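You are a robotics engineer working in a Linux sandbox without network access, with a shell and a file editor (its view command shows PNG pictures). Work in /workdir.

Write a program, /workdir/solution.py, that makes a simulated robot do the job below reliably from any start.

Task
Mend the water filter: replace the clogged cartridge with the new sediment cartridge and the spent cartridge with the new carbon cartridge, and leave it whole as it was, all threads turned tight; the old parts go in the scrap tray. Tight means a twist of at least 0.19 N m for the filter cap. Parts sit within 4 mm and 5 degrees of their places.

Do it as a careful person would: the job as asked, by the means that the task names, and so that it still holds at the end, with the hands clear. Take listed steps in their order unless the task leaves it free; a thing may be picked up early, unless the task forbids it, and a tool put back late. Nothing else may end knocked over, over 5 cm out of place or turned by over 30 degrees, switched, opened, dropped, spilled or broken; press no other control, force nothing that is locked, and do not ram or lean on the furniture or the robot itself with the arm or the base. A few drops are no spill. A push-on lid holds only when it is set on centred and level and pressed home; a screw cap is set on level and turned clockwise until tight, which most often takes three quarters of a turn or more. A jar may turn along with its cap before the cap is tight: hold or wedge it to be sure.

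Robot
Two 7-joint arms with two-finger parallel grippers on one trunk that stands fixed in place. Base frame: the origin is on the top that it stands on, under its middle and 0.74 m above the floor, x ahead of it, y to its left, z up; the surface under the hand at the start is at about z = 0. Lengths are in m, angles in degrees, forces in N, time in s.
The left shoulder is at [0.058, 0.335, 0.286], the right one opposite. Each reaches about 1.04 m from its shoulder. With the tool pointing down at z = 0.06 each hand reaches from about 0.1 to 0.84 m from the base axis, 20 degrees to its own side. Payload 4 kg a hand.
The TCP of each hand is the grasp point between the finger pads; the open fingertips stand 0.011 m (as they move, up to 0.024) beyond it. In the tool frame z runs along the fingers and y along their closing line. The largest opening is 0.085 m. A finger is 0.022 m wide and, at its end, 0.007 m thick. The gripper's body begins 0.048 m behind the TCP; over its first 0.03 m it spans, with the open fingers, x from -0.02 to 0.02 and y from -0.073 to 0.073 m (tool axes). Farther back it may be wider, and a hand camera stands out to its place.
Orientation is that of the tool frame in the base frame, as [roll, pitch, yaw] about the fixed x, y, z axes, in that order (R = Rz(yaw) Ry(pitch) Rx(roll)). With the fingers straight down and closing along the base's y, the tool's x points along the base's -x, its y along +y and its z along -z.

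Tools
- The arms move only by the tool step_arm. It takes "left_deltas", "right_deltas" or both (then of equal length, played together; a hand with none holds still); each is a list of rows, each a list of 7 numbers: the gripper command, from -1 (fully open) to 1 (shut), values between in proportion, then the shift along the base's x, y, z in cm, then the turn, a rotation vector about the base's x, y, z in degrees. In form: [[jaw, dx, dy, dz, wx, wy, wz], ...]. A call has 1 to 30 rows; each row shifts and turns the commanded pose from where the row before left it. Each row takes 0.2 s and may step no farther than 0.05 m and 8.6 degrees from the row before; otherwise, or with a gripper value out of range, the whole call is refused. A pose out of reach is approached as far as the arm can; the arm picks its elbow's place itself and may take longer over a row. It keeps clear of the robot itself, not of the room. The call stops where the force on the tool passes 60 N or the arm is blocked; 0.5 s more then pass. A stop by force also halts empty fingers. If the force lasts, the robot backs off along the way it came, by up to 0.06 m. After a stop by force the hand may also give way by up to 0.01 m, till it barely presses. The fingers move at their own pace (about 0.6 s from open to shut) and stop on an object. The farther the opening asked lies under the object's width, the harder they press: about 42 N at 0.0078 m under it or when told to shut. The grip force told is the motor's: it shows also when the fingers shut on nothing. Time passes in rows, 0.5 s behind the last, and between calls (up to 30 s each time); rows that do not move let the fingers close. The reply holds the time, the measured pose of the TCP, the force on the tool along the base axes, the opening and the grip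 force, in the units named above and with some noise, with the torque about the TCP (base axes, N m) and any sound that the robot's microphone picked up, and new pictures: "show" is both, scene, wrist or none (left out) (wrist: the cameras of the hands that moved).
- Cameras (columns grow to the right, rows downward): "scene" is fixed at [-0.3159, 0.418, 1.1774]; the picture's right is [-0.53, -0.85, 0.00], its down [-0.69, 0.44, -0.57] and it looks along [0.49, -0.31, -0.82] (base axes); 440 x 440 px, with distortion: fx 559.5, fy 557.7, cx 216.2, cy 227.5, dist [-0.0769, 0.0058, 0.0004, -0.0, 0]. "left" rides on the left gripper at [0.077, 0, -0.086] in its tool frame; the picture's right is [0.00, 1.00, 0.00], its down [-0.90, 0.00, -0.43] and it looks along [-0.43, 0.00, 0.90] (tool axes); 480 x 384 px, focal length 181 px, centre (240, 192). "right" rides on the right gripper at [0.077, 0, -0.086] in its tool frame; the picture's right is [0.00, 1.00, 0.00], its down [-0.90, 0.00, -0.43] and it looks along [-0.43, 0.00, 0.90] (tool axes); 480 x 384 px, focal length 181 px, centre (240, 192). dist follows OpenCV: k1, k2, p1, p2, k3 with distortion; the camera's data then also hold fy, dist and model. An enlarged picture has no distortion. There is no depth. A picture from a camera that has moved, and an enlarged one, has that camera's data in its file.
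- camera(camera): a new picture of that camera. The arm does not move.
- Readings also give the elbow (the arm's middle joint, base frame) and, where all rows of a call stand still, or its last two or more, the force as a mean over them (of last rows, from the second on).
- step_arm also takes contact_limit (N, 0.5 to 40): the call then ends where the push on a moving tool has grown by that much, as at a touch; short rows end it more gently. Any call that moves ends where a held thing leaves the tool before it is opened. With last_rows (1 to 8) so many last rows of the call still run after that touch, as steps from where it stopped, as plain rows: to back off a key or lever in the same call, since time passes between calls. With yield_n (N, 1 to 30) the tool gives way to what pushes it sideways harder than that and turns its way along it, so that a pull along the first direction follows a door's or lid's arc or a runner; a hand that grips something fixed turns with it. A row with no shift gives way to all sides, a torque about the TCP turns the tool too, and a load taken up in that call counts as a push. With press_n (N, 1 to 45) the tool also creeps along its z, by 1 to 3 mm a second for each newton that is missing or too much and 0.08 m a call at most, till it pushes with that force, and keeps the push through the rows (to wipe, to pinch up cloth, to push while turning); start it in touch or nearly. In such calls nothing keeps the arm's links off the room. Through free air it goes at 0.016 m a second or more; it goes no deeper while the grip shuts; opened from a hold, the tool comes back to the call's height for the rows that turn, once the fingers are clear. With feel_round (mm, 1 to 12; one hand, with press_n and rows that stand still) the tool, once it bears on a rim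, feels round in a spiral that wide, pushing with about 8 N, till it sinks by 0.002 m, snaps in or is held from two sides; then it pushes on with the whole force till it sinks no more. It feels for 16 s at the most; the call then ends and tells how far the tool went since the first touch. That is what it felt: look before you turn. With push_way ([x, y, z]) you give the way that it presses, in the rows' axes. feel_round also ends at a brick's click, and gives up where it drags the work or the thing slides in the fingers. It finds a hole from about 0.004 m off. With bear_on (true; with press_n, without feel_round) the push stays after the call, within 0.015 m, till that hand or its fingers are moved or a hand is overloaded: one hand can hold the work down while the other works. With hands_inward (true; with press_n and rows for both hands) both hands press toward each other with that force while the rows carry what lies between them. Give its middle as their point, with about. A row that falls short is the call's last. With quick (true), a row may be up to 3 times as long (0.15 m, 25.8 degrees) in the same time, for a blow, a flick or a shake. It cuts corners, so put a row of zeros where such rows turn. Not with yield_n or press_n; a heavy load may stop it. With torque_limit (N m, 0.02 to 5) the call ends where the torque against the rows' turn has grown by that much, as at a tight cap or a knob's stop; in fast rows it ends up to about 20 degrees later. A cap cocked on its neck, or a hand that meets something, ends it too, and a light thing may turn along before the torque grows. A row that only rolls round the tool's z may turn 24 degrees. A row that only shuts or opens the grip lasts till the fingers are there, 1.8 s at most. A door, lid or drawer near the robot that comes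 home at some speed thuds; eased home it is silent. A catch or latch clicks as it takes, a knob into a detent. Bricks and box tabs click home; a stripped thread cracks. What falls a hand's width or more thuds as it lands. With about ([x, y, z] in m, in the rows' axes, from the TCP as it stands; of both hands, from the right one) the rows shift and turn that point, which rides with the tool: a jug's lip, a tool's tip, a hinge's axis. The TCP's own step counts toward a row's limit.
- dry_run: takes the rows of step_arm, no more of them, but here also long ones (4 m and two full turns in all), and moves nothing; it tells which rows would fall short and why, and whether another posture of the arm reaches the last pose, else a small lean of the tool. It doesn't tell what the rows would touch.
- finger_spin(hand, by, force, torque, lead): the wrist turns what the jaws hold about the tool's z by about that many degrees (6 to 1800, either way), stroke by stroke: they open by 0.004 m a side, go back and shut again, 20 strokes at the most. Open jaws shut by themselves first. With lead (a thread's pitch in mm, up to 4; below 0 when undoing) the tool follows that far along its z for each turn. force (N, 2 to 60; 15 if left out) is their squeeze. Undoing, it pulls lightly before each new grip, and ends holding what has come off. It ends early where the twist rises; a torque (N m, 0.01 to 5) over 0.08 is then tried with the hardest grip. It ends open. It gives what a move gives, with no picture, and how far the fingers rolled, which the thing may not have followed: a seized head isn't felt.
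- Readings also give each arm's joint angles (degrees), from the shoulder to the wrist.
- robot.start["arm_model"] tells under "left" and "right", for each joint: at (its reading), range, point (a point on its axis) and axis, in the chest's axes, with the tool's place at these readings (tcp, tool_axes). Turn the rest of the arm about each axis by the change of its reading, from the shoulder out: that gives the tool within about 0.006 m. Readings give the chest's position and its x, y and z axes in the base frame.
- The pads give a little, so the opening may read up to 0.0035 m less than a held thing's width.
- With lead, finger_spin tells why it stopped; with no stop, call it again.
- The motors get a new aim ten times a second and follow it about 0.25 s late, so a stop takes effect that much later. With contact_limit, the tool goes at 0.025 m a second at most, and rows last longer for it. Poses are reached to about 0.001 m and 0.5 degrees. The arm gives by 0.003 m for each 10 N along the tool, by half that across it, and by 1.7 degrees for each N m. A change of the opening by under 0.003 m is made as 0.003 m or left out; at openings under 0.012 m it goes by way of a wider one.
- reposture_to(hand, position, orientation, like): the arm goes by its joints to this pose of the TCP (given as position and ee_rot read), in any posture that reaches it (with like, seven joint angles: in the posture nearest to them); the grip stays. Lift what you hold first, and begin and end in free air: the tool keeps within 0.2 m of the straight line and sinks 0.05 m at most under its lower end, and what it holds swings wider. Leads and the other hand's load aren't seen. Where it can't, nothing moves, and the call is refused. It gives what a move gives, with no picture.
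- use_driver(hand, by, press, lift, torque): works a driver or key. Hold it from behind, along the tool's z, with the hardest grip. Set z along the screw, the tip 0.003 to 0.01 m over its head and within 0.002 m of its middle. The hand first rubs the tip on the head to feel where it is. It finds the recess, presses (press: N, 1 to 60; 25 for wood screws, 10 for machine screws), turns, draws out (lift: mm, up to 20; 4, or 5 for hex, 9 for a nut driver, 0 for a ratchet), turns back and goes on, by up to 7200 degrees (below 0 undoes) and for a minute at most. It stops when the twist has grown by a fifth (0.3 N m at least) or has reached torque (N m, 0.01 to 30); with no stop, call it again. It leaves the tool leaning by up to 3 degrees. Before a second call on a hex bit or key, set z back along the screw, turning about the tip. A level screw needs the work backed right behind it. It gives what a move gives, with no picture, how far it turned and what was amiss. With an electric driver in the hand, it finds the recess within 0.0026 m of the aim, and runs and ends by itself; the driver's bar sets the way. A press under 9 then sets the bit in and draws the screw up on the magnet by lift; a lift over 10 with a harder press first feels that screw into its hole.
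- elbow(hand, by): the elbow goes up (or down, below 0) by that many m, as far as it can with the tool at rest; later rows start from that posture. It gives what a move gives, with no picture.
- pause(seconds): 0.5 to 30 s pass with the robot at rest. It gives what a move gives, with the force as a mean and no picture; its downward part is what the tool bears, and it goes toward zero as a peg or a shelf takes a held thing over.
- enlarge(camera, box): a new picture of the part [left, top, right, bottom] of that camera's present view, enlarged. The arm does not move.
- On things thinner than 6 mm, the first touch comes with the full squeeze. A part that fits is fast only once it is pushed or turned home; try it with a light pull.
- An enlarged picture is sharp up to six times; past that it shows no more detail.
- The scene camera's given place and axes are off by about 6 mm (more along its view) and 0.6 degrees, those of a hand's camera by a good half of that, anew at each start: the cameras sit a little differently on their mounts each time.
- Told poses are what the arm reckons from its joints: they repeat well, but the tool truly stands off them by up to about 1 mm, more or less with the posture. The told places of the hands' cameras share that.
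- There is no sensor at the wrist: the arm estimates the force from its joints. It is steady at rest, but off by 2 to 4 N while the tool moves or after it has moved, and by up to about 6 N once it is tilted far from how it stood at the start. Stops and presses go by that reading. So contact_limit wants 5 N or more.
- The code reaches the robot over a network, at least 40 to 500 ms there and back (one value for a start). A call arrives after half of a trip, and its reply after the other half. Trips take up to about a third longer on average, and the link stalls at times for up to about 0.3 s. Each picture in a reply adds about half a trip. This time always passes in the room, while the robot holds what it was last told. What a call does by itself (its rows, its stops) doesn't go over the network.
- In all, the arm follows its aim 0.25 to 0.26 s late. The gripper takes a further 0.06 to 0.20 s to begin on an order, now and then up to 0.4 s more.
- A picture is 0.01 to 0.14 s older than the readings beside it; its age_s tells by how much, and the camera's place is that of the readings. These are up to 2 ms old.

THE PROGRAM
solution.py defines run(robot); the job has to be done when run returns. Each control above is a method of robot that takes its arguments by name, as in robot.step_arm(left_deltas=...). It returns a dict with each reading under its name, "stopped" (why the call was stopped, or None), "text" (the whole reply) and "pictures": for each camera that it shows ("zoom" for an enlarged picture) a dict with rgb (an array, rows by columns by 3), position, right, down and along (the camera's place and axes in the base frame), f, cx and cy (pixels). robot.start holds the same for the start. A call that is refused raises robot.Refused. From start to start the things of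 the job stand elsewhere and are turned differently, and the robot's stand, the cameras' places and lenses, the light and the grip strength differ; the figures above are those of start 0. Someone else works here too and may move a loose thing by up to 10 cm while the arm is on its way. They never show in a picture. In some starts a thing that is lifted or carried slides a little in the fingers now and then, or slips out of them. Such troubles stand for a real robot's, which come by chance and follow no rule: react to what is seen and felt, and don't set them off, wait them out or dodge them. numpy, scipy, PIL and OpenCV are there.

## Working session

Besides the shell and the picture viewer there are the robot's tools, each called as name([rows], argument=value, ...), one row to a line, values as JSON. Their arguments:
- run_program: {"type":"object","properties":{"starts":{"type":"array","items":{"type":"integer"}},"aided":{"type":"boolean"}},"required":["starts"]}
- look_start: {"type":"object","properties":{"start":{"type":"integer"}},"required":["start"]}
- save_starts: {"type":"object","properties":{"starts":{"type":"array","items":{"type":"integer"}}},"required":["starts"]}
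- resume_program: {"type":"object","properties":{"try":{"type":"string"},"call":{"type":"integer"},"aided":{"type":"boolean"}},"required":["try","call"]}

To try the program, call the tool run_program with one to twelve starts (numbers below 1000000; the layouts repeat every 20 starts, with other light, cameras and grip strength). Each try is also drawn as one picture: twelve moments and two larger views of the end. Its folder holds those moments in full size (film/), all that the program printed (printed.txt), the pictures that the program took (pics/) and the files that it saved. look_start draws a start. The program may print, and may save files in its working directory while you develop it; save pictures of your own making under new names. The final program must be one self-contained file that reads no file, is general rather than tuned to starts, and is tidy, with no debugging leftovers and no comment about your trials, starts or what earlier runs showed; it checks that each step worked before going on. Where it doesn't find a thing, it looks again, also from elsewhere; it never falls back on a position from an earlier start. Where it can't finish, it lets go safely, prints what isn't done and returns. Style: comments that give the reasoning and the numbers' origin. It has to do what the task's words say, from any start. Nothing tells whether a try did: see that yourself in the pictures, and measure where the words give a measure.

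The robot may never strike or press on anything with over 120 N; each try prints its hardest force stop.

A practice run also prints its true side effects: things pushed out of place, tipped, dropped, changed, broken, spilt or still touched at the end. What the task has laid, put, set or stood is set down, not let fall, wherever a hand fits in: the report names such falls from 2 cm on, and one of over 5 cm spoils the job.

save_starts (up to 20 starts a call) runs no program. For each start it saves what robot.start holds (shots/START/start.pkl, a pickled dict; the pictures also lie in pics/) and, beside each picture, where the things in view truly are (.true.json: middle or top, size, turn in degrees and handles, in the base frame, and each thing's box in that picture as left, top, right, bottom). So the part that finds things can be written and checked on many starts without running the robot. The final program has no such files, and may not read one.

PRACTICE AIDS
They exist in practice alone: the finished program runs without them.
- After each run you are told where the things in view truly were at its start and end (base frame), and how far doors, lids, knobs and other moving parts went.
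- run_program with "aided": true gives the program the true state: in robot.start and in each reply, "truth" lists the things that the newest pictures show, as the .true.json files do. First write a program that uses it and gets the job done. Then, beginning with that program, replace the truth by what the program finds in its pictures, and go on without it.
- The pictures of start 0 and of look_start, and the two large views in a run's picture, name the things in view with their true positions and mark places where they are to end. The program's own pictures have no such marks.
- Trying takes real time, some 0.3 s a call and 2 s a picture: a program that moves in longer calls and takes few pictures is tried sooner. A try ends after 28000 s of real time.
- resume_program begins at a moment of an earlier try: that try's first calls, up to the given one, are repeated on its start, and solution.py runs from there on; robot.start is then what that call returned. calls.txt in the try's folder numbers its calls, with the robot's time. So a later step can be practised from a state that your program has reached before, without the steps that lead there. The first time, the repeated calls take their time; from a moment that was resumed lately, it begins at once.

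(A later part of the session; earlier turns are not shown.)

```bash
cd /workdir && cat src/b_arm.py src/c_bench.py
```

```text
# -------------------------------------------------------------------------------------------------------------- arms

WIDE_OPEN = 0.085
FINGER_REACH = 0.0255       # how far under the TCP the shut fingers' corners come, at any lean up to 45 degrees
UPPER_ARM, FOREARM, HAND = 0.4208, 0.3146, 0.3095       # from the arm model: shoulder, elbow, wrist, TCP
FINGERS_DOWN = np.diag([1.0, -1.0, -1.0])               # the camera is then on the side of +x

Pose = namedtuple('Pose', 'position axes')


class Trouble(Exception):
    """A step has not gone as it should."""


def raised(pose, by):
    return Pose(pose.position + by * UP, pose.axes)


def level_with(pose, height):
    return Pose(at_height(pose.position, height), pose.axes)


def tool_axes(yaw, lean=0):
    """Fingers down, with the camera toward `yaw`. A lean tips the wrist toward the camera's side."""
    return turn(yaw * UP) @ turn([0, lean, 0]) @ FINGERS_DOWN


def yaw_and_lean(axes):
    """Splits tool axes into a yaw and a rotation vector that is applied before it."""
    lean = swing(-UP, axes[:, 2])
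    yaw = bearing(turn(-lean) @ axes[:, 0])
    return yaw, turn(-yaw * UP) @ lean


def hand_spheres(pose, opening):
    """The hand as spheres (x, y, z, radius); the first two are the fingertips."""
    half = opening / 2
    pairs = [(0, half + 0.004, 0.010, 0.013), (0, half + 0.012, -0.015, 0.016), (0, 0.036 + half / 2.5, -0.048, 0.022),
             (0, 0.048, -0.072, 0.025), (0.083, 0.024, -0.098, 0.028)]
    spheres = np.array([(x, side * y, z, radius) for x, y, z, radius in pairs for side in (1, -1)]
                       + [(0.045, 0, -0.115, 0.03), (0, 0, -0.085, 0.04)]
                       + [(0, 0, -z, 0.048) for z in np.arange(0.13, HAND + 0.02, 0.045)])
    return np.column_stack([pose.position + spheres[:, :3] @ pose.axes.T, spheres[:, 3]])


def foremost(spheres):
    return np.max(spheres[:, 0] + spheres[:, 3])


class Arm:
    """One arm with its hand and camera.

    The rows of a call are steps from the commanded pose, which is not told, so it is kept here as `aim`."""

    def __init__(self, robot, side):
        self.robot, self.side = robot, side
        self.sign = 1 if side == 'left' else -1
        self.shoulder = np.array([0.058, 0.335 * self.sign, 0.286])
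        self.mount = np.zeros(6)                # how its camera is off the place that is told
        self.parked = False
        self.asked_opening = WIDE_OPEN
        self.held, self.grip = None, None       # the part in the hand, and its (centre, axis) in the tool's frame
        self.note(robot.start)
        self.aim = self.pose

    def note(self, reply):
        axes = Rotation.from_euler('xyz', reply[self.side + '_ee_rot'], degrees=True).as_matrix()
        self.pose = Pose(np.array(reply[self.side + '_position']), axes)
        self.opening = reply[self.side + '_opening']
        self.wrist_roll = -self.sign * reply[self.side + '_joint angles'][6]
        if self.held:
            part = self.held
            part.centre, part.axis = self.pose.position + axes @ self.grip[0], axes @ self.grip[1]
            if not self.grips(part) or 'left the tool' in (reply['stopped'] or ''):
                self.held, self.aim, part.lost = None, self.pose, True
                raise Trouble(f'the {part.name} slipped out of the fingers')

    def grips(self, part):
        return abs(self.opening + 0.001 - 2 * part.radius) < 0.004     # the pads give by up to 3.5 mm

    def hold(self, part):
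        """Takes it that the part rides with the hand from its present place on. The jaws centre it between them."""
        self.held, part.housing = part, None
        centre, axis = np.array([part.centre - self.pose.position, part.axis]) @ self.pose.axes * [1, 0, 1]
        self.grip = centre, unit(axis)

    def spheres(self, pose):
        """The room that the hand and its load take at a pose."""
        spheres = hand_spheres(pose, self.opening)
        if not self.held:
            return spheres
        spine = self.grip[0] + np.outer(np.linspace(-1, 1, 5) * (self.held.half - 0.7 * self.held.radius), self.grip[1])
        return np.vstack([spheres, np.column_stack([pose.position + spine @ pose.axes.T, [self.held.radius] * 5])])

    def placing(self, centre, axes):
        """The pose with these axes that has the held part's middle at `centre`."""
        return Pose(centre - axes @ self.grip[0], axes)

    def righted(self):
        """The axes nearest to the present ones that have the held part upright."""
        return turn(swing(self.aim.axes @ self.grip[1], UP)) @ self.aim.axes

    # What it can reach

    def heading(self, point):
        """The yaw at which the wrist's last joint is in the middle of its range over this point."""
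        return bearing(point - self.shoulder)

    def posture(self, pose):
        """With the elbow up: how far the wrist is from the shoulder, how far it is bent and how far it is rolled."""
        reach = pose.position - HAND * pose.axes[:, 2] - self.shoulder
        distance, way = np.linalg.norm(reach), unit(reach)
        along = (UPPER_ARM ** 2 - FOREARM ** 2 + distance ** 2) / (2 * distance)
        elbow = along * way + np.sqrt(max(UPPER_ARM ** 2 - along ** 2, 0)) * unit(UP - way[2] * way)
        forearm = unit(reach - elbow) @ pose.axes
        return distance, np.degrees(np.arccos(forearm[2])), bearing(forearm)

    def reaches(self, pose, most_roll=125):
        """The joints allow 0.243 to 0.735 m, a bend of 117 and a roll of 175. The rest is margin, also because the
        arm sets its elbow as it likes. A wrist right over the shoulder would swing the whole arm round, and one
        more than 0.2 m over the middle would meet the other arm."""
        distance, bend, roll = self.posture(pose)
        wrist = pose.position - HAND * pose.axes[:, 2]
        return (0.26 < distance < 0.705 and 15 < bend < 110 and abs(roll) < most_roll
                and apart(wrist, self.shoulder) > 0.15 and self.sign * wrist[1] > -0.2)

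    def path(self, start, goal, step):
        """Poses from start to goal. The wrist goes round the shoulder and rolls the way that its joint allows."""
        ends = start, goal
        (yaw, lean), (last_yaw, last_lean) = (yaw_and_lean(end.axes) for end in ends)
        first, last = (end.position - HAND * end.axes[:, 2] - self.shoulder for end in ends)

        def poses(yaw_change, count):
            for share in np.linspace(0, 1, count + 1):
                axes = turn((yaw + share * yaw_change) * UP) @ turn(lean + share * (last_lean - lean)) @ FINGERS_DOWN
                radius = (1 - share) * np.hypot(*first[:2]) + share * np.hypot(*last[:2])
                heading = bearing(first) + share * wrapped(bearing(last) - bearing(first))
                wrist = self.shoulder + turn(heading * UP) @ [radius, 0, 0]
                height = (1 - share) * start.position[2] + share * goal.position[2]
                yield Pose(at_height(wrist + HAND * axes[:, 2], height), axes)

        def last_roll(yaw_change):
            rolls = np.unwrap([self.posture(pose)[2] for pose in poses(yaw_change, 16)], period=360)
            return abs(rolls[-1] + 360 * round((self.wrist_roll - rolls[0]) / 360))

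        change = wrapped(last_yaw - yaw)
        if abs(change) > 10 or apart(*(end.position for end in ends)) > 0.05:
            change = min((change, change - 360, change + 360), key=last_roll)
        fine = np.array(self.rows(list(poses(change, 16))))
        # A row may turn 8.6 degrees.
        need = max(np.linalg.norm(fine[:, 1:4], axis=1).max() / 100 / step, np.linalg.norm(fine[:, 4:], axis=1).max() / 8)
        return list(poses(change, max(1, int(np.ceil(16 * need)))))

    # Moving

    def rows(self, poses):
        jaw = 1 - 2 * self.asked_opening / WIDE_OPEN
        return [[jaw, *(100 * (to.position - at.position)).tolist(),
                 *Rotation.from_matrix(to.axes @ at.axes.T).as_rotvec(degrees=True).tolist()]
                for at, to in zip(poses, poses[1:])]

    def follow(self, poses, **options):
        """Goes from the first pose, which is the aim, through the others. Returns why it was stopped, or None."""
        self.parked = False
        for first in range(0, len(poses) - 1, 30):
            piece = poses[first:first + 31]
            reply = self.robot.step_arm(**{self.side + '_deltas': self.rows(piece)}, **options)
            self.aim = piece[-1]
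            self.note(reply)
            stopped = reply['stopped']
            if stopped and 'on the row' not in stopped:
                self.aim = self.pose
            elif stopped or 'press_n' in options:
                # A touch and a press change only the height; the arm gives 0.3 mm for each newton.
                height = self.pose.position[2] - 0.0003 * options.get('press_n', 0)
                self.aim = level_with(self.aim, height)
            if stopped:
                return stopped
        return None

    def arrived(self, goal):
        return (np.linalg.norm(self.pose.position - goal.position) < 0.004
                and np.linalg.norm(self.pose.axes - goal.axes) < 0.05)      # about 2 degrees

    def move(self, goal, step=0.03):
        """Through free air. A row that is out of reach falls short without a stop, so the arrival is checked."""
        if np.allclose(self.aim.position, goal.position, atol=3e-4) and np.allclose(self.aim.axes, goal.axes, atol=3e-3):
            return
        for _ in range(2):
            poses = self.path(self.aim, goal, step)
            stopped = self.follow(poses + poses[-1:])       # a row at rest lets it settle
            if stopped:
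                raise Trouble(f'the {self.side} arm was stopped: {stopped}')
            # In free air the reading is the aim but for the joints' friction, which is under a millimetre.
            if np.linalg.norm(self.pose.position - goal.position) < 0.0015 and self.arrived(goal):
                return
            self.aim = self.pose
        if not self.arrived(goal):
            raise Trouble(f'the {self.side} arm did not reach its goal')

    def feel(self, distance, limit=6, step=0.004):
        """Goes slowly up or down till it is held back. Tells whether it was. A limit under 5 N trips by itself."""
        goal = raised(self.aim, distance)
        count = int(np.ceil(abs(distance) / step))
        stopped = self.follow([raised(self.aim, by) for by in np.linspace(0, distance, count + 1)], contact_limit=limit)
        if not stopped and not self.arrived(goal):
            self.aim = self.pose
            raise Trouble(f'the {self.side} arm did not reach its goal')
        return bool(stopped)

    def roll(self, angle, rise=0.0, **options):
        """Turns the upright tool anticlockwise as seen from above. A row may roll 24 degrees."""
        count = int(np.ceil(abs(angle) / 23.5))
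        return self.follow([Pose(self.aim.position + share * rise * UP, turn(share * angle * UP) @ self.aim.axes)
                            for share in np.linspace(0, 1, count + 1)], **options)

    def open_to(self, opening):
        """0 is the full squeeze."""
        self.asked_opening = min(opening, WIDE_OPEN)
        self.follow([self.aim, self.aim])

    def command(self, name, **arguments):
        """One of the controls that move the arm by themselves."""
        reply = getattr(self.robot, name)(hand=self.side, **arguments)
        self.note(reply)
        self.aim = self.pose
        return reply

    # Looking

    def view(self):
        return View(self.robot.camera(camera=self.side)['pictures'][self.side], self.mount, self.opening)

    def enlarge(self, wide, points):
        """An enlarged picture round these points of the present wide one."""
        pixels = wide.project(points)
        low, high = pixels.min(0), pixels.max(0)
        # The box has the picture's shape, 5 to 4; it gains nothing under a sixth of its size.
        half = np.array([5, 4]) * int(np.clip(np.ceil(np.max((high - low) / 2 / [5, 4])), 8, 48))
        middle = np.clip(np.round((low + high) / 2), half, [480, 384] - half).astype(int)
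        reply = self.robot.enlarge(camera=self.side, box=[*(middle - half).tolist(), *(middle + half).tolist()])
        return View(reply['pictures']['zoom'], self.mount, self.opening)


# ------------------------------------------------------------------------------------------------------------- bench

# The robot's fixed parts as columns: the two shoulders, the mast and its foot.
ROBOT = np.array([[0.06, 0.33, 0.06, 0, 0.35], [0.06, -0.33, 0.06, 0, 0.35], [0, 0, 0.035, 0, 1], [0, 0, 0.07, 0, 0.1]])
MOVED = 0.13        # somebody may move a thing by 0.1 m; the rest is for the error of its last place


def table(step):
    """Points all over the table, as far as the arms reach."""
    return grid(np.arange(0, 0.8, step), span(0.7, step), [0])


def disc(centre, radius):
    return np.vstack([ring(centre, UP, share * radius, 12)[0] for share in (0.3, 0.65, 1)])


class Bench:
    """What stands where, as the pictures have shown it."""

    def __init__(self):
        # The leaflet comes first: until it is known, a corner of it looks like the filter's plate.
        self.leaflet, self.filter, self.tray = self.fixtures = [make_leaflet(), make_filter(), make_tray()]
        self.caps = [Part('first cap', ('blue',)), Part('second cap', ('blue',))]
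        self.old = [Part('clogged cartridge', ('brown',)), Part('spent cartridge', ('grey', 'olive'))]
        self.new = [Part('sediment cartridge', ('white',)), Part('carbon cartridge', ('black', 'green'))]
        self.parts = self.caps + self.old + self.new
        # The caps and old cartridges are found with the filter. Which old one is which shows once it is open.
        for housing, (cap, old) in enumerate(zip(self.caps, self.old)):
            for part, height in ((cap, CAP_HOME), (old, SEATED)):
                part.housing, part.centre, part.lost = housing, height * UP, False
        self.cells = table(0.02)
        self.bare = np.zeros(len(self.cells), bool)     # the cells where wood was seen last
        self.far_edge = 0.0     # how far ahead the table has been seen to go; beyond it there may be a wall

    def housing(self, number):
        return self.filter.placed(HOUSINGS)[number]

    def move_filter(self, pose):
        self.filter.pose, self.filter.lost = pose, False
        for part in self.parts:
            if part.housing is not None:
                part.centre = at_height(self.housing(part.housing), part.centre[2])

    def fix_housing(self, number, place):
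        """One housing has been measured; the filter then points from there to where the other was."""
        housings = self.filter.placed(HOUSINGS)
        housings[number] = at_height(place, 0)
        yaw = bearing(housings[0] - housings[1]) - 90
        self.move_filter(at_height(housings[number] - turn(yaw * UP) @ HOUSINGS[number], yaw))

    def guess_fall(self, part):
        """What slips out right over a housing has most likely dropped onto its seat there."""
        for number in (0, 1):
            taken = any(other.housing == number and other.is_cap == part.is_cap for other in self.parts)
            if not taken and apart(part.centre, self.housing(number)) < 0.008:
                part.housing, part.axis = number, UP
                part.centre = at_height(self.housing(number), CAP_SET_ON if part.is_cap else SEATED)

    def in_tray(self, points):
        return np.all(np.abs(self.tray.own(points)[..., :2]) < TRAY_HALF - 0.015, -1) & (not self.tray.lost)

    def columns(self, without=None):
        """The room that the known things take, the robot aside."""
        things = self.fixtures + [part for part in self.parts if part.housing is None or not self.filter.lost]
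        return np.vstack([np.empty((0, 5))] + [it.columns() for it in things if not it.lost and it is not without])

    def free_places(self, part, near):
        """Places on bare table where a hand has room round the part, the nearest first."""
        places = self.cells[self.bare]
        places = places[np.argsort(apart(places, near))]
        # Besides the room for the fingers, 5 cm to anything that is not wood keeps it off the table's edge.
        places = places[apart(places[:, None], self.cells[~self.bare]).min(1) > 0.05]
        spheres = np.column_stack([places, np.full(len(places), part.radius)])
        return places[gaps(spheres, np.vstack([self.columns(part), ROBOT])) > 0.06]

    def tray_places(self, part):
        """Places toward the tray's corners that are clear of its rim and of what is in it."""
        places = self.tray.placed(np.vstack([grid([out, -out], [-out, out], [TRAY_FLOOR]) for out in (0.045, 0.06)]))
        spheres = np.column_stack([places, np.full(len(places), part.radius)])
        return places[gaps(spheres, self.columns(part)) > 0.003]

    def update(self, view, held=()):
        """Takes from a wide picture whatever it tells."""
        for fixture in self.fixtures:
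            view.cover(np.vstack([self.columns(fixture), ROBOT]), 0.004)
            self.track_fixture(fixture, view)
        for part in self.parts:
            # A cartridge seen through a housing must not pass for a loose one, so the filter has to be known.
            if part.housing is None and part not in held and not self.filter.lost:
                view.cover(np.vstack([self.columns(part), ROBOT]), 0.008)
                self.track_part(part, view)
        view.cover(np.vstack([self.columns(), ROBOT]), 0.008)
        wood, seen = view.share(('wood',), self.cells[:, None])
        self.bare[seen > 0] = wood[seen > 0] > 0
        if self.bare.sum() > 3:     # one or two cells may be strays
            self.far_edge = max(self.far_edge, np.sort(self.cells[self.bare, 0])[-3])

    def track_fixture(self, fixture, view):
        """In the right place the likeness is about 0.8 or more, and it drops by 0.3 for each centimetre."""
        present = 0 if fixture.lost else fixture.likeness(view, fixture.pose)
        gain = 0.25 if fixture is self.filter else 0.1      # the filter's place is measured better by its housings
        if not present < 1 - gain:
            return
        places = self.cells if fixture.lost else self.cells[apart(self.cells, fixture.pose) < MOVED]
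        likeness, pose = fixture.search(view, (places[:, None] + np.outer(fixture.turns, UP)).reshape(-1, 3))
        if likeness < max(present + gain, 0.65):
            return
        if fixture is not self.filter:
            fixture.pose, fixture.lost = pose, False
        elif not fixture.lost or self.is_filter(view, pose):
            self.move_filter(pose)

    def is_filter(self, view, pose):
        """A white patch is taken for the filter if it has the caps that are on, or lies near where the filter was."""
        feet = self.filter.placed(HOUSINGS, pose)
        tops = [disc(at_height(feet[cap.housing], cap.centre[2] + cap.half / 2), CAP_RADIUS / 2)
                for cap in self.caps if cap.housing is not None and not cap.lost]
        if not tops:
            return apart(pose, self.filter.pose) < MOVED
        return np.min(view.share(('blue',), np.array(tops))) > 0.7

    def track_part(self, part, view):
        """In the right place the likeness is over 0.7. An old cartridge shows too little colour from above."""
        present = 0 if part.lost else part.likeness(view, part.centre, part.axis)
        if not present < 0.75 or part in self.old and not part.lost:
            return
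        places = table(0.008)
        if not part.lost:
            places = places[apart(places, part.centre) < MOVED]
        if not self.tray.lost:
            places[self.in_tray(places), 2] = TRAY_FLOOR
        # What is not ringed by wood or tray is beyond the table. Of that ring it hides up to a third by itself if
        # it stands, and two thirds if it lies.
        ringed = view.share(('wood', 'red'), ring(places[:, None], UP, part.radius + 0.012, 12)[0])[0]
        found = [part.search(view, places[ringed > 0.6] + part.half * UP, UP)]
        if part.centre is not None and present < 0.3:
            # It may have fallen. Seen aslant, standing and lying look alike, and standing is the likelier.
            ways = turn(np.outer(range(0, 180, 15), UP)) @ [1.0, 0, 0]
            centres = np.repeat(places[ringed > 0.3] + part.radius * UP, len(ways), 0)
            likeness, centre, axis = part.search(view, centres, np.resize(ways, centres.shape))
            found.append((likeness - 0.1, centre, axis))
        likeness, centre, axis = max(found, key=lambda result: result[0])
        if likeness > max(present + 0.15, 0.6):
            part.centre, part.axis, part.lost = centre, axis, False
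```

```bash
cd /workdir && cat src/d_job.py
```

```text
# --------------------------------------------------------------------------------------------------------------- job

GOOD_FIT = 0.62         # a part that is there has edges under 0.7 of its outline or more
STROKE = 282            # twelve rows of 23.5 degrees, within the wrist's range
CAP_CLEAR = 0.072       # an opening that leaves 7 mm on each side of a cap
TIGHT = 0.4             # N m: twice the twist asked for, as the wrist's estimate of it is rough
LOOKOUT = 0.38          # a height over everything; a picture from there takes in 0.45 by 1.1 m
VIEWPOINTS = [(0.28, 0.15), (0.28, -0.15), (0.35, 0.42), (0.35, -0.42), (0.5, 0.2), (0.5, -0.2), (0.18, 0.0)]
TURNS = [0] + [side * angle for angle in range(20, 121, 20) for side in (1, -1)]    # of the wrist, the least first


def carrying_height(part):
    """The TCP's height at which the fingers and their load pass over the housings."""
    return 0.32 if part and not part.is_cap else 0.24


def grasp_pose(part, axes):
    """A cap is taken just over its middle, a cartridge by the end that stands out of a housing. What lies is taken
    a little further in, and high enough for the fingers to clear the table."""
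    if part.upright:
        return Pose(part.centre + (0.006 if part.is_cap else part.half - 0.002) * UP, axes)
    point = part.centre - (part.half - 0.012) * np.sign(part.axis @ axes[:, 2]) * part.axis
    return Pose(point + max(0, FINGER_REACH + 0.002 - part.radius) * UP, axes)


class Job:
    def __init__(self, robot):
        self.robot = robot
        self.bench = Bench()
        self.arms = [Arm(robot, 'left'), Arm(robot, 'right')]
        self.searches = 0
        self.homes = [0, 1]     # the housings of the clogged and of the spent cartridge

    # Getting about

    def nearest_arms(self, *points):
        return sorted(self.arms, key=lambda arm: sum(apart(point, arm.shoulder) for point in points))

    def go(self, arm, goal):
        """Straight up, across at the lowest height that clears everything by 2 cm, and straight down."""
        columns = np.vstack([self.bench.columns(arm.held), ROBOT[-1:]])
        edge = max(self.bench.far_edge, foremost(arm.spheres(arm.aim)) + 0.01)
        lowest = max(carrying_height(arm.held), arm.aim.position[2], goal.position[2])
        for height in np.arange(lowest, 0.5, 0.03):
            start, end = level_with(arm.aim, height), level_with(goal, height)
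            swept = np.vstack([arm.spheres(pose) for pose in arm.path(start, end, 0.03)])
            if arm.reaches(end, most_roll=160) and foremost(swept) < edge and gaps(swept, columns).min() > 0.02:
                break
        else:
            raise Trouble(f'the {arm.side} arm has no free way')
        arm.move(start)
        arm.move(end, step=0.03 if arm.held else 0.045)
        arm.move(goal)

    def park(self, arm):
        """Out to its own side, with the elbow up and so out of the other arm's way."""
        if not arm.parked:
            place = np.array([0.3, 0.58 * arm.sign, LOOKOUT])
            self.go(arm, Pose(place, tool_axes(arm.heading(place))))
            arm.command('elbow', by=0.2)
            arm.parked = True

    def travel(self, arm, goal):
        for other in self.arms:
            if other is not arm:
                self.park(other)
        self.go(arm, goal)

    def choose(self, arm, poses, part):
        """The first of these poses at which the hand has 2 cm of room, or else the one with the most. The arm has
        to reach it from above. The housing that the hand works at is no obstacle."""
        columns = np.vstack([self.bench.columns(part), ROBOT])
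        best, most = None, 0.003
        for pose in poses:
            if arm.reaches(pose) and arm.reaches(level_with(pose, max(pose.position[2], carrying_height(part)))):
                worked_at = (apart(columns, pose.position) < 0.02) & (pose.position[2] > NECK_TOP)
                hand = hand_spheres(pose, WIDE_OPEN)
                room = min(gaps(hand, columns[~worked_at]).min(), self.bench.far_edge - foremost(hand))
                if room > 0.02:
                    return pose
                if room > most:
                    best, most = pose, room
        return best

    # Looking

    def look(self, arm):
        view = arm.view()
        self.bench.update(view, [other.held for other in self.arms])
        return view

    def look_round(self, things, first=()):
        """From one viewpoint after another, till these things are seen. Each search begins with another turn of
        the camera, so that a wrong find is not made twice."""
        yaws = np.roll([0, 70, -70], self.searches)
        self.searches += 1
        for yaw, place in [(yaw, place) for yaw in yaws for place in [*first, *VIEWPOINTS]]:
            if not any(thing.lost for thing in things):
                return
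            pose = Pose(at_height(place, LOOKOUT), tool_axes(yaw))
            for arm in self.nearest_arms(place):
                if self.choose(arm, [pose], None):
                    self.travel(arm, pose)
                    self.look(arm)
                    break

    def find(self, thing):
        """Makes sure that its place is known."""
        if isinstance(thing, Part) and thing.lost and thing.centre is not None:
            self.bench.guess_fall(thing)
        if isinstance(thing, Part) and thing.housing is not None:
            self.find(self.bench.filter)
            if thing.lost:
                self.hover(thing)
        elif thing.lost:
            last = thing.centre if isinstance(thing, Part) else thing.pose
            self.look_round([thing], [] if last is None else [last])
            if thing.lost:
                raise Trouble(f'the {thing.name} is not to be seen')

    def sight(self, arm, part, rise=0.0003):
        """Measures a part that the hand is over. Its height is known to about `rise`. Returns the height seen."""
        expected = part.centre
        wide = self.look(arm)
        if apart(part.centre, expected) > 0.025:
            raise Trouble(f'the {part.name} is not where it was')
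        zoom = arm.enlarge(wide, part.surround(0.018))
        housed = part.housing is not None
        quality, centre, axis = zoom.fit(part.top_outline if housed and not part.is_cap else part.outline,
                                         *part.nearby(0.014, 0.002), (0.002, 0.002, rise), 0 if part.upright else 2)
        if quality < GOOD_FIT:
            if housed and not part.lost:
                self.bench.filter.lost = True
            else:
                part.housing, part.lost = None, True
                part.centre = at_height(part.centre + 0.01 * housed, part.half)
            raise Trouble(f'the {part.name} is not where it was')
        # A cartridge has play in its housing, a cap has next to none.
        if housed and (part.is_cap or apart(centre, self.bench.housing(part.housing)) > 0.004):
            self.bench.fix_housing(part.housing, centre)
        part.centre, part.lost = at_height(centre, part.centre[2]), False
        part.axis = UP if part.upright else unit(at_height(axis, 0))
        return centre[2]

    def check_grip(self, arm, zoom):
        """Measures whether the held part has slid or swung between the pads. The jaws leave it no other way."""
        part, (across, closing, _) = arm.held, arm.pose.axes.T
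        steps = grid(np.arange(-0.024, 0.01, 0.0015), span(0.003, 0.0015), span(9, 1.5))
        swings = turn(steps[:, 2:] * closing)
        centres = arm.pose.position + swings @ (part.centre - arm.pose.position)
        axes = swings @ part.axis
        quality, centre, axis = zoom.fit(part.outline, centres + steps[:, :1] * axes + steps[:, 1:2] * across, axes,
                                         (0.002,) * 3, 2)
        # Less than 2.5 mm and 3 degrees is within what the picture can tell.
        swung = np.linalg.norm(swing(part.axis, axis)) > 3
        if quality > GOOD_FIT and (swung or np.linalg.norm(centre - part.centre) > 0.0025):
            part.centre, part.axis = centre, axis if swung else part.axis
            arm.hold(part)

    def sight_mouth(self, arm, number, zoom):
        """Measures an open housing past the held part and the cartridge that may stand out of it."""
        foot = self.bench.housing(number)
        inside = [[*foot[:2], CARTRIDGE_RADIUS, NECK_TOP, SEATED_TOP]] if arm.held.is_cap else []
        zoom.cover(np.vstack([arm.held.columns(), *inside]), 0.0015)
        feet = foot + grid(span(0.01, 0.001), span(0.01, 0.001), [0])
        quality, foot, _ = zoom.fit(mouth_outline, feet, UP, (0.002, 0.002, 0.0002))
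        if quality < 0.45:      # clear plastic has faint edges
            self.bench.filter.lost = True
            raise Trouble('the housing is not where it was')
        self.bench.fix_housing(number, foot)

    # Taking and putting

    def hover(self, part, destinations=(), turned=0):
        """Brings a hand over the part, turned as it will take it, and measures the part. Returns the arm.

        A hand leans only where the part is too near its shoulder. One that lies is taken at 45 degrees, so that the
        hand leans as much the other way once it is upright."""
        arms = self.nearest_arms(part.centre, *destinations[:1])
        able = [arm for arm in arms if self.serves(arm, destinations)]
        for arm, lean in [(arm, lean) for group in (able, arms) for lean in (0, 10, 20, 30) for arm in group]:
            if not part.upright:
                ways = [(bearing(part.axis) + end, -45) for end in (0, 180)]
            else:
                ways = [(arm.heading(part.centre) + by, lean) for by in TURNS]
            grasp = self.choose(arm, [grasp_pose(part, tool_axes(*way)) for way in ways[:1 if turned else None]], part)
            if grasp and not (turned and lean):
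                # At 0.19 the fingers are over anything that stands on the table.
                place = at_height(grasp.position, max(grasp.position[2] + 0.06, 0.19))
                self.travel(arm, Pose(place, turn(turned * UP) @ grasp.axes))
                self.sight(arm, part)
                return arm
        raise Trouble(f'no hand can get at the {part.name}')

    @staticmethod
    def serves(arm, places):
        """Whether the arm can lower a part onto one of these places."""
        return any(all(arm.reaches(Pose(at_height(place, z), tool_axes(arm.heading(place)))) for z in (0.125, 0.32))
                   for place in places)

    def reach_for(self, part, destinations=(), turned=0):
        """Brings open fingers round the part. It is measured again there, as it may have been moved meanwhile."""
        arm = self.hover(part, destinations, turned)
        grasp = grasp_pose(part, arm.aim.axes if part.upright else tool_axes(
            bearing(part.axis * np.sign(part.axis @ arm.aim.axes[:, 2])), -45))
        arm.move(level_with(grasp, arm.aim.position[2]))
        arm.move(raised(grasp, 0.045))
        if arm.feel(-0.045, step=0.005):
            raise Trouble(f'the fingers met something on their way to the {part.name}')
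        self.sight(arm, part)
        grasp = grasp_pose(part, grasp.axes)
        if apart(grasp.position, arm.aim.position) > 0.008:
            raise Trouble(f'the {part.name} is not where it was')
        arm.move(grasp)
        return arm

    def squeeze(self, arm, part):
        arm.open_to(0)
        if not arm.grips(part):
            raise Trouble(f'the fingers missed the {part.name}')

    def pick(self, part, destinations):
        self.find(part)
        arm = self.reach_for(part, destinations)
        self.squeeze(arm, part)
        if not part.upright:
            part.axis = -np.sign(part.axis @ arm.pose.axes[:, 2]) * part.axis     # the end in the hand is its top
        housing = part.housing
        arm.hold(part)
        # The filter weighs about 15 N, so less than that tells whether a cartridge comes out by itself.
        if housing is not None and arm.feel(0.006, limit=12, step=0.003):
            arm.held, part.housing = None, housing
            raise Trouble(f'the {part.name} is stuck')
        arm.move(level_with(arm.aim, carrying_height(part)), step=0.025)
        return arm

    def fetch(self, part, destinations):
        """Ends with the part upright in a hand that can take it to one of the destinations. Where the first grasp is no
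        good for that, the part is stood on the table and taken again."""
        for _ in range(3):
            arm = self.pick(part, destinations)
            if part.upright and self.serves(arm, destinations):
                return arm
            self.set_aside(arm, destinations[0])
        raise Trouble(f'the {part.name} cannot be brought to its place')

    def carry(self, arm, centres):
        """Brings the held part upright over the first of these places for its middle that the hand can get at."""
        axes = arm.righted()
        for centre in centres:
            yaw = arm.heading(centre) - bearing(axes[:, 0])
            pose = self.choose(arm, [arm.placing(centre, turn((yaw + by) * UP) @ axes) for by in TURNS], arm.held)
            if pose:
                self.travel(arm, level_with(pose, carrying_height(arm.held)))
                return centre
        raise Trouble(f'there is no place for the {arm.held.name}')

    def lower(self, arm, centre, clear):
        """Lowers the held part till it touches, slowly from `clear` over its place. Returns how much too high it is."""
        pose = arm.placing(centre, arm.righted())
        arm.move(level_with(pose, arm.aim.position[2]))
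        arm.move(raised(pose, clear))
        if not arm.feel(-clear - 0.008, step=0.005 if clear > 0.1 else 0.003):
            raise Trouble(f'the {arm.held.name} did not come to rest')
        return arm.held.centre[2] - centre[2]

    def release(self, arm, height, housing=None):
        """Lets go of a part that rests with its middle at this height, and sees from above that it has stayed."""
        part, arm.held = arm.held, None
        part.centre, part.axis, part.housing = at_height(part.centre, height), UP, housing
        part.lost = True
        arm.open_to(WIDE_OPEN)
        arm.move(level_with(arm.aim, max(arm.aim.position[2] + 0.06, 0.19)))
        part.lost = housing is not None
        self.sight(arm, part)

    def set_down(self, arm, places, ground):
        """Stands the held part on the first of places() that still shows the ground's colour from above."""
        part = arm.held
        for _ in range(4):
            centre = self.carry(arm, places() + part.half * UP)
            wide = self.look(arm)
            wide.cover(part.columns(), 0.004)
            share, seen = wide.share((ground,), disc(centre - part.half * UP, part.radius + 0.012))
            if share > 0.9 and seen > 0.2 and np.any(apart(places(), centre) < 0.012):
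                self.check_grip(arm, arm.enlarge(wide, part.surround(0.015)))
                # It may still slide in the fingers, by 25 mm at the most.
                self.lower(arm, centre, 0.03)
                self.release(arm, centre[2])
                return
        raise Trouble(f'there is no free place for the {part.name}')

    def set_aside(self, arm, near=None):
        near = arm.aim.position if near is None else near
        self.set_down(arm, lambda: self.bench.free_places(arm.held, near), 'wood')

    def seat(self, part, number):
        """Puts a cartridge into a housing or a cap onto it."""
        self.find(self.bench.filter)
        arm = self.fetch(part, [self.bench.housing(number)])
        # How high its middle is to be, what it passes first, and how much higher it may stop: a cartridge that
        # has slid up in the fingers sinks home by itself, but a cap 3 mm too high is on the neck's rim.
        height, first, slack = (CAP_SET_ON, SEATED_TOP, 0.003) if part.is_cap else (SEATED, NECK_TOP, 0.015)
        for _ in range(4):
            centre = self.carry(arm, [at_height(self.bench.housing(number), height)])
            wide = self.look(arm)
            if apart(self.bench.housing(number), centre) > 0.01:
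                continue
            mouth = ring(at_height(centre, COLLAR_TOP), UP, COLLAR_RADIUS + 0.015, 12)[0]
            zoom = arm.enlarge(wide, np.vstack([part.surround(0.01), mouth]))
            self.check_grip(arm, zoom)
            self.sight_mouth(arm, number, zoom)
            if self.lower(arm, at_height(self.bench.housing(number), height), first + part.half - height + 0.02) < slack:
                self.release(arm, height, number)
                return
        raise Trouble(f'the {part.name} does not go into its place')

    # Threads

    def unscrew(self, cap):
        """Ends with the cap in a hand, which follows the thread's rise so as not to lift the filter."""
        arm = self.reach_for(cap, turned=-STROKE / 2)
        housing, rise = cap.housing, PITCH * STROKE / 360
        for _ in range(8):
            self.squeeze(arm, cap)
            if arm.roll(STROKE, rise):
                raise Trouble(f'the {cap.name} does not turn')
            cap.centre = cap.centre + rise * UP
            if cap.centre[2] > CAP_SET_ON:
                arm.hold(cap)
                if not arm.feel(0.004, limit=7, step=0.002):    # a light pull, half the filter's weight
                    arm.move(raised(arm.aim, 0.045), step=0.01)
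                    return arm
                arm.held, cap.housing, cap.centre = None, housing, at_height(cap.centre, CAP_SET_ON)
            self.turn_back(arm, cap, -STROKE)
        raise Trouble(f'the {cap.name} does not come off')

    @staticmethod
    def turn_back(arm, cap, angle):
        arm.open_to(CAP_CLEAR)
        if arm.roll(angle, grasp_pose(cap, arm.aim.axes).position[2] - arm.aim.position[2]):
            raise Trouble(f'the hand cannot turn round the {cap.name}')

    def screw_down(self, cap):
        """Long strokes under a light press bring it to 100 degrees short of home, short ones from there to tight."""
        arm = self.reach_for(cap, turned=STROKE / 2)
        left = (cap.centre[2] - CAP_HOME) / PITCH * 360 - 100
        while left > 0:
            angle = min(left, STROKE)
            self.squeeze(arm, cap)
            # The wrist's estimate wanders by 0.25 N m in a fast turn, so the limit is well over that.
            stopped = arm.roll(-angle, press_n=5, torque_limit=0.7)
            cap.centre, left = cap.centre - PITCH * angle / 360 * UP, 0 if stopped else left - angle
            if left:
                self.turn_back(arm, cap, angle)
        for _ in range(4):
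            stopped = arm.command('finger_spin', by=300, force=15, torque=TIGHT, lead=1000 * PITCH)['stopped'] or ''
            if 'rose to the torque' in stopped:
                break
        else:
            raise Trouble(f'the {cap.name} does not get tight')
        arm.open_to(WIDE_OPEN)
        arm.move(raised(arm.aim, 0.06))
        cap.centre = at_height(cap.centre, CAP_HOME)
        # A cap that is cocked on its thread gets tight too, but 9 mm too high.
        height = self.sight(arm, cap, rise=0.004)
        if height > CAP_HOME + 0.004:
            cap.centre = at_height(cap.centre, min(height, CAP_SET_ON))
            self.set_aside(self.unscrew(cap))
            raise Trouble(f'the {cap.name} was tight before it was home')

    # The steps. Each goes on from whatever state it finds.

    def survey(self):
        bench = self.bench
        for arm in self.arms:
            bench.update(View(self.robot.start['pictures'][arm.side], arm.mount, arm.opening))
        self.look_round(bench.fixtures + bench.new)
        for thing in [bench.filter, bench.tray] + bench.new:
            self.find(thing)

    def calibrate(self, arm):
        """The camera's told place is off by more than the parts' play. Seen from three sides and two heights, a
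        closed cap has to stay in one place, and that gives the camera's true one."""
        self.find(self.bench.filter)
        cap = min(self.bench.caps, key=lambda cap: (not self.serves(arm, [cap.centre]), apart(cap.centre, arm.shoulder)))
        arm.mount, sightings = np.zeros(6), []
        for turned, height in ((100, 0.33), (-20, 0.21), (-140, 0.21)):
            self.travel(arm, Pose(at_height(cap.centre, height), tool_axes(arm.heading(cap.centre) + turned)))
            wide = self.look(arm)
            wide.cover(ROBOT, 0)
            self.bench.fix_housing(cap.housing, cap.search(wide, *cap.nearby(0.03, 0.004))[1])
            zoom = arm.enlarge(wide, cap.surround(0.015))
            quality, centre, _ = zoom.fit(cap.outline, *cap.nearby(0.006, 0.001), (0.004, 0.004, 0.006))
            if quality < GOOD_FIT:
                self.bench.filter.lost = True
                raise Trouble(f'the {cap.name} is not where it was')
            sightings.append((zoom, centre))
        arm.mount, place = camera_mount(sightings)
        self.bench.fix_housing(cap.housing, place)

    def take_off(self, cap):
        self.find(cap)
        if cap.housing is not None:
            self.set_aside(self.unscrew(cap))

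    def tell_apart(self):
        """The clogged cartridge is brown and the spent one olive: the redder top is the clogged one's."""
        redness = []
        for part in self.bench.old:
            self.find(part)
            view = self.hover(part, self.bench.tray_places(part)).view()
            top = ring(at_height(part.centre, SEATED_TOP), UP, (HOLE_RADIUS + CARTRIDGE_RADIUS) / 2, 24)[0]
            redness.append(np.median(view.sample(view.tints(), view.project(top))[0][:, 0]))
        if abs(redness[0] - redness[1]) < 0.1:      # they differ by about 0.26
            raise Trouble('the old cartridges look alike')
        if redness[0] < redness[1]:
            clogged, spent = self.bench.old
            clogged.housing, spent.housing, clogged.centre, spent.centre = 1, 0, spent.centre, clogged.centre
            self.homes.reverse()

    def scrap(self, part):
        bench = self.bench
        self.find(bench.tray)
        self.find(part)
        if part.housing is not None or not bench.in_tray(part.centre):
            self.set_down(self.fetch(part, bench.tray_places(part)), lambda: bench.tray_places(part), 'red')

    def put_in(self, part):
        number = self.homes[self.bench.new.index(part)]
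        self.find(part)
        if part.housing != number:
            self.seat(part, number)

    def put_on(self, cap):
        number = self.bench.caps.index(cap)
        self.find(cap)
        if cap.housing != number:
            self.seat(cap, number)
        self.screw_down(cap)

    def inspect(self):
        """The old cartridges are the only loose things left, and so the only ones that may have gone astray."""
        for part in self.bench.old:
            self.find(part)
            self.hover(part)
            self.scrap(part)

    def clear_away(self):
        for arm in self.arms:
            self.park(arm)

    def steps(self):
        bench = self.bench
        return [('find the things', self.survey),
                *((f'calibrate the {arm.side} camera', partial(self.calibrate, arm)) for arm in self.arms[::-1]),
                *((f'take off the {cap.name}', partial(self.take_off, cap)) for cap in bench.caps),
                ('tell the old cartridges apart', self.tell_apart),
                *((f'scrap the {part.name}', partial(self.scrap, part)) for part in bench.old),
                *((f'put in the {part.name}', partial(self.put_in, part)) for part in bench.new),
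                *((f'screw on the {cap.name}', partial(self.put_on, cap)) for cap in bench.caps),
                ('check the scrap tray', self.inspect),
                ('take the hands away', self.clear_away)]

    def back_off(self):
        """After trouble: ends with both hands empty, open and over the things."""
        for arm in self.arms:
            if arm.held:
                self.set_aside(arm)
            elif not arm.parked:
                arm.open_to(WIDE_OPEN)
                arm.move(level_with(arm.aim, max(arm.aim.position[2], carrying_height(None))))

    def attempt(self, name, step, tries=8):
        for count in range(tries):
            try:
                if count:
                    self.back_off()
                step()
                return True
            except (Trouble, self.robot.Refused) as trouble:
                print(f'Trying to {name}: {trouble}.')
        return False


def camera_mount(sightings):
    """The camera's shift and turn, and the cap's place, that best explain where views without them saw a closed cap."""
    def misses(numbers):
        # The mount is off by about 4 mm and 0.4 degrees. A fit is good to 0.4 mm across its view and 1.5 mm along it.
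        result = [numbers[:6] / np.repeat([0.004, 0.4], 3)]
        for view, centre in sightings:
            seen = (centre - view.eye) @ view.axes
            miss = ((at_height(numbers[6:], CAP_HOME) - view.eye) @ view.axes - numbers[:3]) @ turn(numbers[3:6]) - seen
            along = dot(miss, unit(seen))
            result += [(miss - along * unit(seen)) / 0.0004, along / 0.0015]
        return np.concatenate(result)

    best = least_squares(misses, np.append(np.zeros(6), sightings[-1][1][:2]), x_scale='jac')
    if best.cost > 15:      # half the sum of squares; it is about 4 if nothing has moved
        raise Trouble('the filter has moved between the pictures')
    return best.x[:6], best.x[6:]


def run(robot):
    job = Job(robot)
    steps = job.steps()
    for done, (name, step) in enumerate(steps):
        if not job.attempt(name, step):
            job.attempt('let go', job.back_off, 3)
            job.attempt('take the hands away', job.clear_away, 2)
            print('Not done: ' + ', '.join(name for name, _ in steps[done:]) + '.')
            return
    print('The filter is mended.')
```

```bash
cd /workdir && cat dev/rec.py dev/trace.py dev/data.py dev/mont.py dev/o2.py; ls runs dev
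```

```text
import pickle as _pk, cv2 as _cv
class Rec:
    """development only: logs every picture with truth and readings"""
    def __init__(s,robot):
        s.r=robot; s.start=robot.start; s.Refused=robot.Refused; s.tag='start'; s.n=0; s.last=robot.start
        s.f=open('log.pkl','wb'); s.put(robot.start,'start')
    def put(s,r,name):
        if 'left_position' in r: s.last=r
        for k,p in r.get('pictures',{}).items():
            q=dict(p); q['rgb']=None; 
            q['png']=_cv.imencode('.webp',p['rgb'][...,::-1],[_cv.IMWRITE_WEBP_QUALITY,101])[1]
            _pk.dump(dict(n=s.n,tag=s.tag,cam=k if k!='zoom' else s.cam,zoom=k=='zoom',pic=q,truth=r.get('truth'),read={a:b for a,b in s.last.items() if a not in('pictures','text','truth','arm_model')}),s.f)
        s.f.flush()
    def __getattr__(s,name):
        def f(**kw):
            s.cam=kw.get('camera'); r=getattr(s.r,name)(**kw); s.n+=1; s.put(r,name); return r
        return f

# ---- development only
import time as _time, traceback as _tb
np.set_printoptions(precision=4, suppress=True, linewidth=200)
_run = run
_T = open('trace.txt', 'w') if __name__ != 'offline' else None
def _log(*a):
    print(*a, file=_T); _T.flush()
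def _mm(v): return np.round(np.asarray(v) * 1000, 1).tolist()
def _truth(rec, part):
    name = 'filter cap' if part.is_cap else part.name
    ts = [t for t in (rec.truth or []) if t['name'] == name and 'centre' in t]
    if not ts or part.centre is None: return ''
    t = min(ts, key=lambda t: np.linalg.norm(np.array(t['centre']) - part.centre))
    return 'err %s tilt %s' % (_mm(part.centre - t['centre']), t.get('tilt'))
def run(robot):
    rec = Rec(robot); rec.truth = robot.start.get('truth')
    def now(): return '%6.1f #%d' % (rec.last['time_s'], rec.n)
    put = rec.put
    def put2(r, name):
        put(r, name)
        if r.get('truth') and name == 'camera': rec.truth = r['truth']
        if name not in ('camera', 'enlarge'):
            ex = {k: r[k] for k in ('heard', 'fingers rolled') if k in r}
            s = rec.side
            _log(now(), '    ', name, s[0], r[s + '_position'], r[s + '_ee_rot'], 'F', r[s + '_wrist_force'], 'Tz', r[s + '_ft_torque'][2], 'op', r[s + '_opening'], np.round(r[s + '_joint angles']).astype(int).tolist(), (r['stopped'] or '')[:150], ex or '')
            if 'heard' in r: print(now(), 'heard', r['heard'])
    rec.put = put2
    def wrap(cls, name, show=None):
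        f = getattr(cls, name)
        def g(self, *a, **k):
            desc = ' '.join(getattr(x, 'name', None) or getattr(x, 'side', None) or '' for x in a)
            if cls is Job: _log(now(), name, desc); rec.tag = name + ' ' + desc
            r = f(self, *a, **k)
            if show: _log(now(), '  ->', name, desc, show(self, r, *a))
            return r
        setattr(cls, name, g)
    for n in 'park look_round hover reach_for pick carry release set_down seat unscrew screw_down back_off tell_apart'.split(): wrap(Job, n)
    wrap(Job, 'calibrate', lambda s, r, arm: arm.mount * [1000, 1000, 1000, 1, 1, 1])
    wrap(Job, 'sight', lambda s, r, arm, p: '%s z %.1f %s' % (_mm(p.centre), r * 1000, _truth(rec, p)))
    wrap(Job, 'check_grip', lambda s, r, arm, z: '%s %s %s' % (_mm(arm.grip[0]), arm.grip[1], _truth(rec, arm.held)))
    wrap(Job, 'sight_mouth', lambda s, r, arm, n, z: _mm(s.bench.housing(n)))
    wrap(Job, 'lower', lambda s, r, *a: _mm(r))
    wrap(View, 'fit', lambda s, r, *a: 'q %.2f %s %s' % (r[0], _mm(r[1]), r[2]))
    upd = Bench.update
    def update(self, view, held=()):
        things = self.fixtures + self.parts
        def state(t): return (t.lost, None if getattr(t, 'pose', getattr(t, 'centre', None)) is None else tuple(getattr(t, 'pose', getattr(t, 'centre', None))))
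        before = [state(t) for t in things]; t0 = _time.process_time(); upd(self, view, held)
        for t, b in zip(things, before):
            if state(t) != b and getattr(t, 'housing', None) is None:
                _log(now(), '  TRACK', t.name, np.array(b[1]) if b[1] else None, '->', np.array(state(t)[1]), (t.axis, _truth(rec, t)) if isinstance(t, Part) else '', 'cpu %.1f' % (_time.process_time() - t0))
    Bench.update = update
    for n in ('follow', 'command'):
        def mk(f):
            def g(self, *a, **k):
                rec.side = self.side
                return f(self, *a, **k)
            return g
        setattr(Arm, n, mk(getattr(Arm, n)))
    att = Job.attempt
    def attempt(self, name, step, *a):
        _log(now(), '=====', name)
        def step2():
            try: step()
            except Trouble as t: _log(now(), '!!!!! TROUBLE', t); print(now(), end=' '); raise
        return att(self, name, step2, *a)
    Job.attempt = attempt
    try: _run(rec)
    except Exception: print(_tb.format_exc()[-1500:])
    print('end', now())
import pickle,cv2,numpy as np,glob
def load(run):
    out=[]
    with open(f'/workdir/runs/{run}/log.pkl','rb') as f:
        while True:
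            try: e=pickle.load(f)
            except EOFError: break
            e['run']=run; out.append(e)
    return out
def pic(e):
    p=dict(e['pic']); p['rgb']=cv2.imdecode(p.pop('png'),1)[...,::-1].copy(); return p
def bgr(e): return cv2.imdecode(e['pic']['png'],1)
def things(e,name): return [t for t in e['truth'] or [] if t['name']==name and 'centre' in t]
import sys,cv2,numpy as np,glob
def mont(fs,cols=3,w=480,out='/tmp/a.png',label=True):
    ims=[]
    for f in fs:
        im=cv2.imread(f) if isinstance(f,str) else f.copy()
        h=int(w*0.8); s=min(w/im.shape[1],h/im.shape[0]); im=cv2.resize(im,None,fx=s,fy=s,interpolation=cv2.INTER_AREA if s<1 else cv2.INTER_CUBIC)
        c=np.zeros((h,w,3),np.uint8); c[:im.shape[0],:im.shape[1]]=im[:h,:w]
        if label and isinstance(f,str): cv2.putText(c,'/'.join(x for x in f.split('/') if x not in('runs','pics'))[-34:],(2,12),0,0.42,(0,255,255),1)
        ims.append(c)
    while len(ims)%cols: ims.append(ims[0]*0)
    cv2.imwrite(out,np.vstack([np.hstack(ims[i:i+cols]) for i in range(0,len(ims),cols)]))
if __name__=='__main__':
    mont(sys.argv[3:],int(sys.argv[1]),int(sys.argv[2]))
import sys; sys.path[:0]=['.','dev']
from core import *
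import pickle,time,json,glob,types
np.set_printoptions(precision=3,suppress=True,linewidth=170)
def truth(i):
    T={}
    for f in glob.glob(f'/workdir/shots/{i}/pics/*.true.json'):
        for t in json.load(open(f))['things']:
            if 'centre' in t: T[t['name']]=t
    return T
for i in range(20):
    s=pickle.load(open(f'shots/{i}/start.pkl','rb')); T=truth(i); job=Job(types.SimpleNamespace(start=s)); b=job.bench; t0=time.time()
    for arm in job.arms: b.update(View(s['pictures'][arm.side],arm.mount,arm.opening))
    o='%2d edge %.2f '%(i,b.far_edge)
    for f,n,off in zip((b.filter,b.tray,b.leaflet),('water filter','scrap tray','leaflet'),([.028,.009],[0,0],[0,0])):
        o+=f.name[0]+(' -- ' if f.lost else ' %2.0f '%(1000*apart(f.pose[:2]+off,T[n]['centre'])))
        p=np.array([*(np.array(T[n]['centre'][:2])-off),T[n]['yaw']+90]); f.pose,f.lost=p,False
    b.move_filter(b.filter.pose)
    for p in b.new:
        o+=p.name[0]+(' -- ' if p.lost else ' %2.0f '%(1000*apart(p.centre,T[p.name]['centre'])))
        p.centre,p.lost=np.array(T[p.name]['centre']),False
    job.sight=lambda *a:None
    def travel(arm,goal): job.last=arm,goal; arm.aim=arm.pose=goal
    job.travel=travel
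    for k,p in list(enumerate(b.new))+list(enumerate(b.old)):
        try:
            arm=job.hover(p,[b.housing(k)] if p in b.new else b.tray_places(p)); y,l=yaw_and_lean(job.last[1].axes)
            o+='| %s %s t%4.0f l%2.0f '%(p.name[:2],arm.side[0],wrapped(y-arm.heading(p.centre)),l[1])
            h=p.housing; arm.pose=grasp_pose(p,arm.aim.axes); arm.hold(p)
            c=job.carry(arm,[at_height(b.housing(k),SEATED)] if p in b.new else b.tray_places(p)+p.half*UP); y,l=yaw_and_lean(job.last[1].axes); o+='>%4.0f '%wrapped(y-arm.heading(c))
            arm.held=None; p.centre=c; p.housing=k if p in b.new else None; o+='' if p in b.new else str(b.tray.own(c)[:2])
        except Trouble as t: o+='| '+str(t); arm.held=None
    print(o)
dev:
data.py
e1.py
e2.py
e3.py
e4.py
e5.py
e6.py
lib0.py
lib1.py
mont.py
mounts.pkl
mounts2.pkl
o1.py
o2.py
o3.py
o4.py
p1.py
p2.py
rec.py
t1.py
t2.py
t3.py
trace.py
tv1.py
tv2.py
tv3.py
tv4.py
tv5.py
tv6.py
tv7.py
v0.py

runs:
002_start16
003_start16
004_start16
005_start16
006_start16
007_start16
008_start0
009_start0
010_start1
010_start2
010_start3
010_start4
010_start5
010_start6
011_start1
012_start0
012_start12
013_start0
013_start12
013_start4
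```

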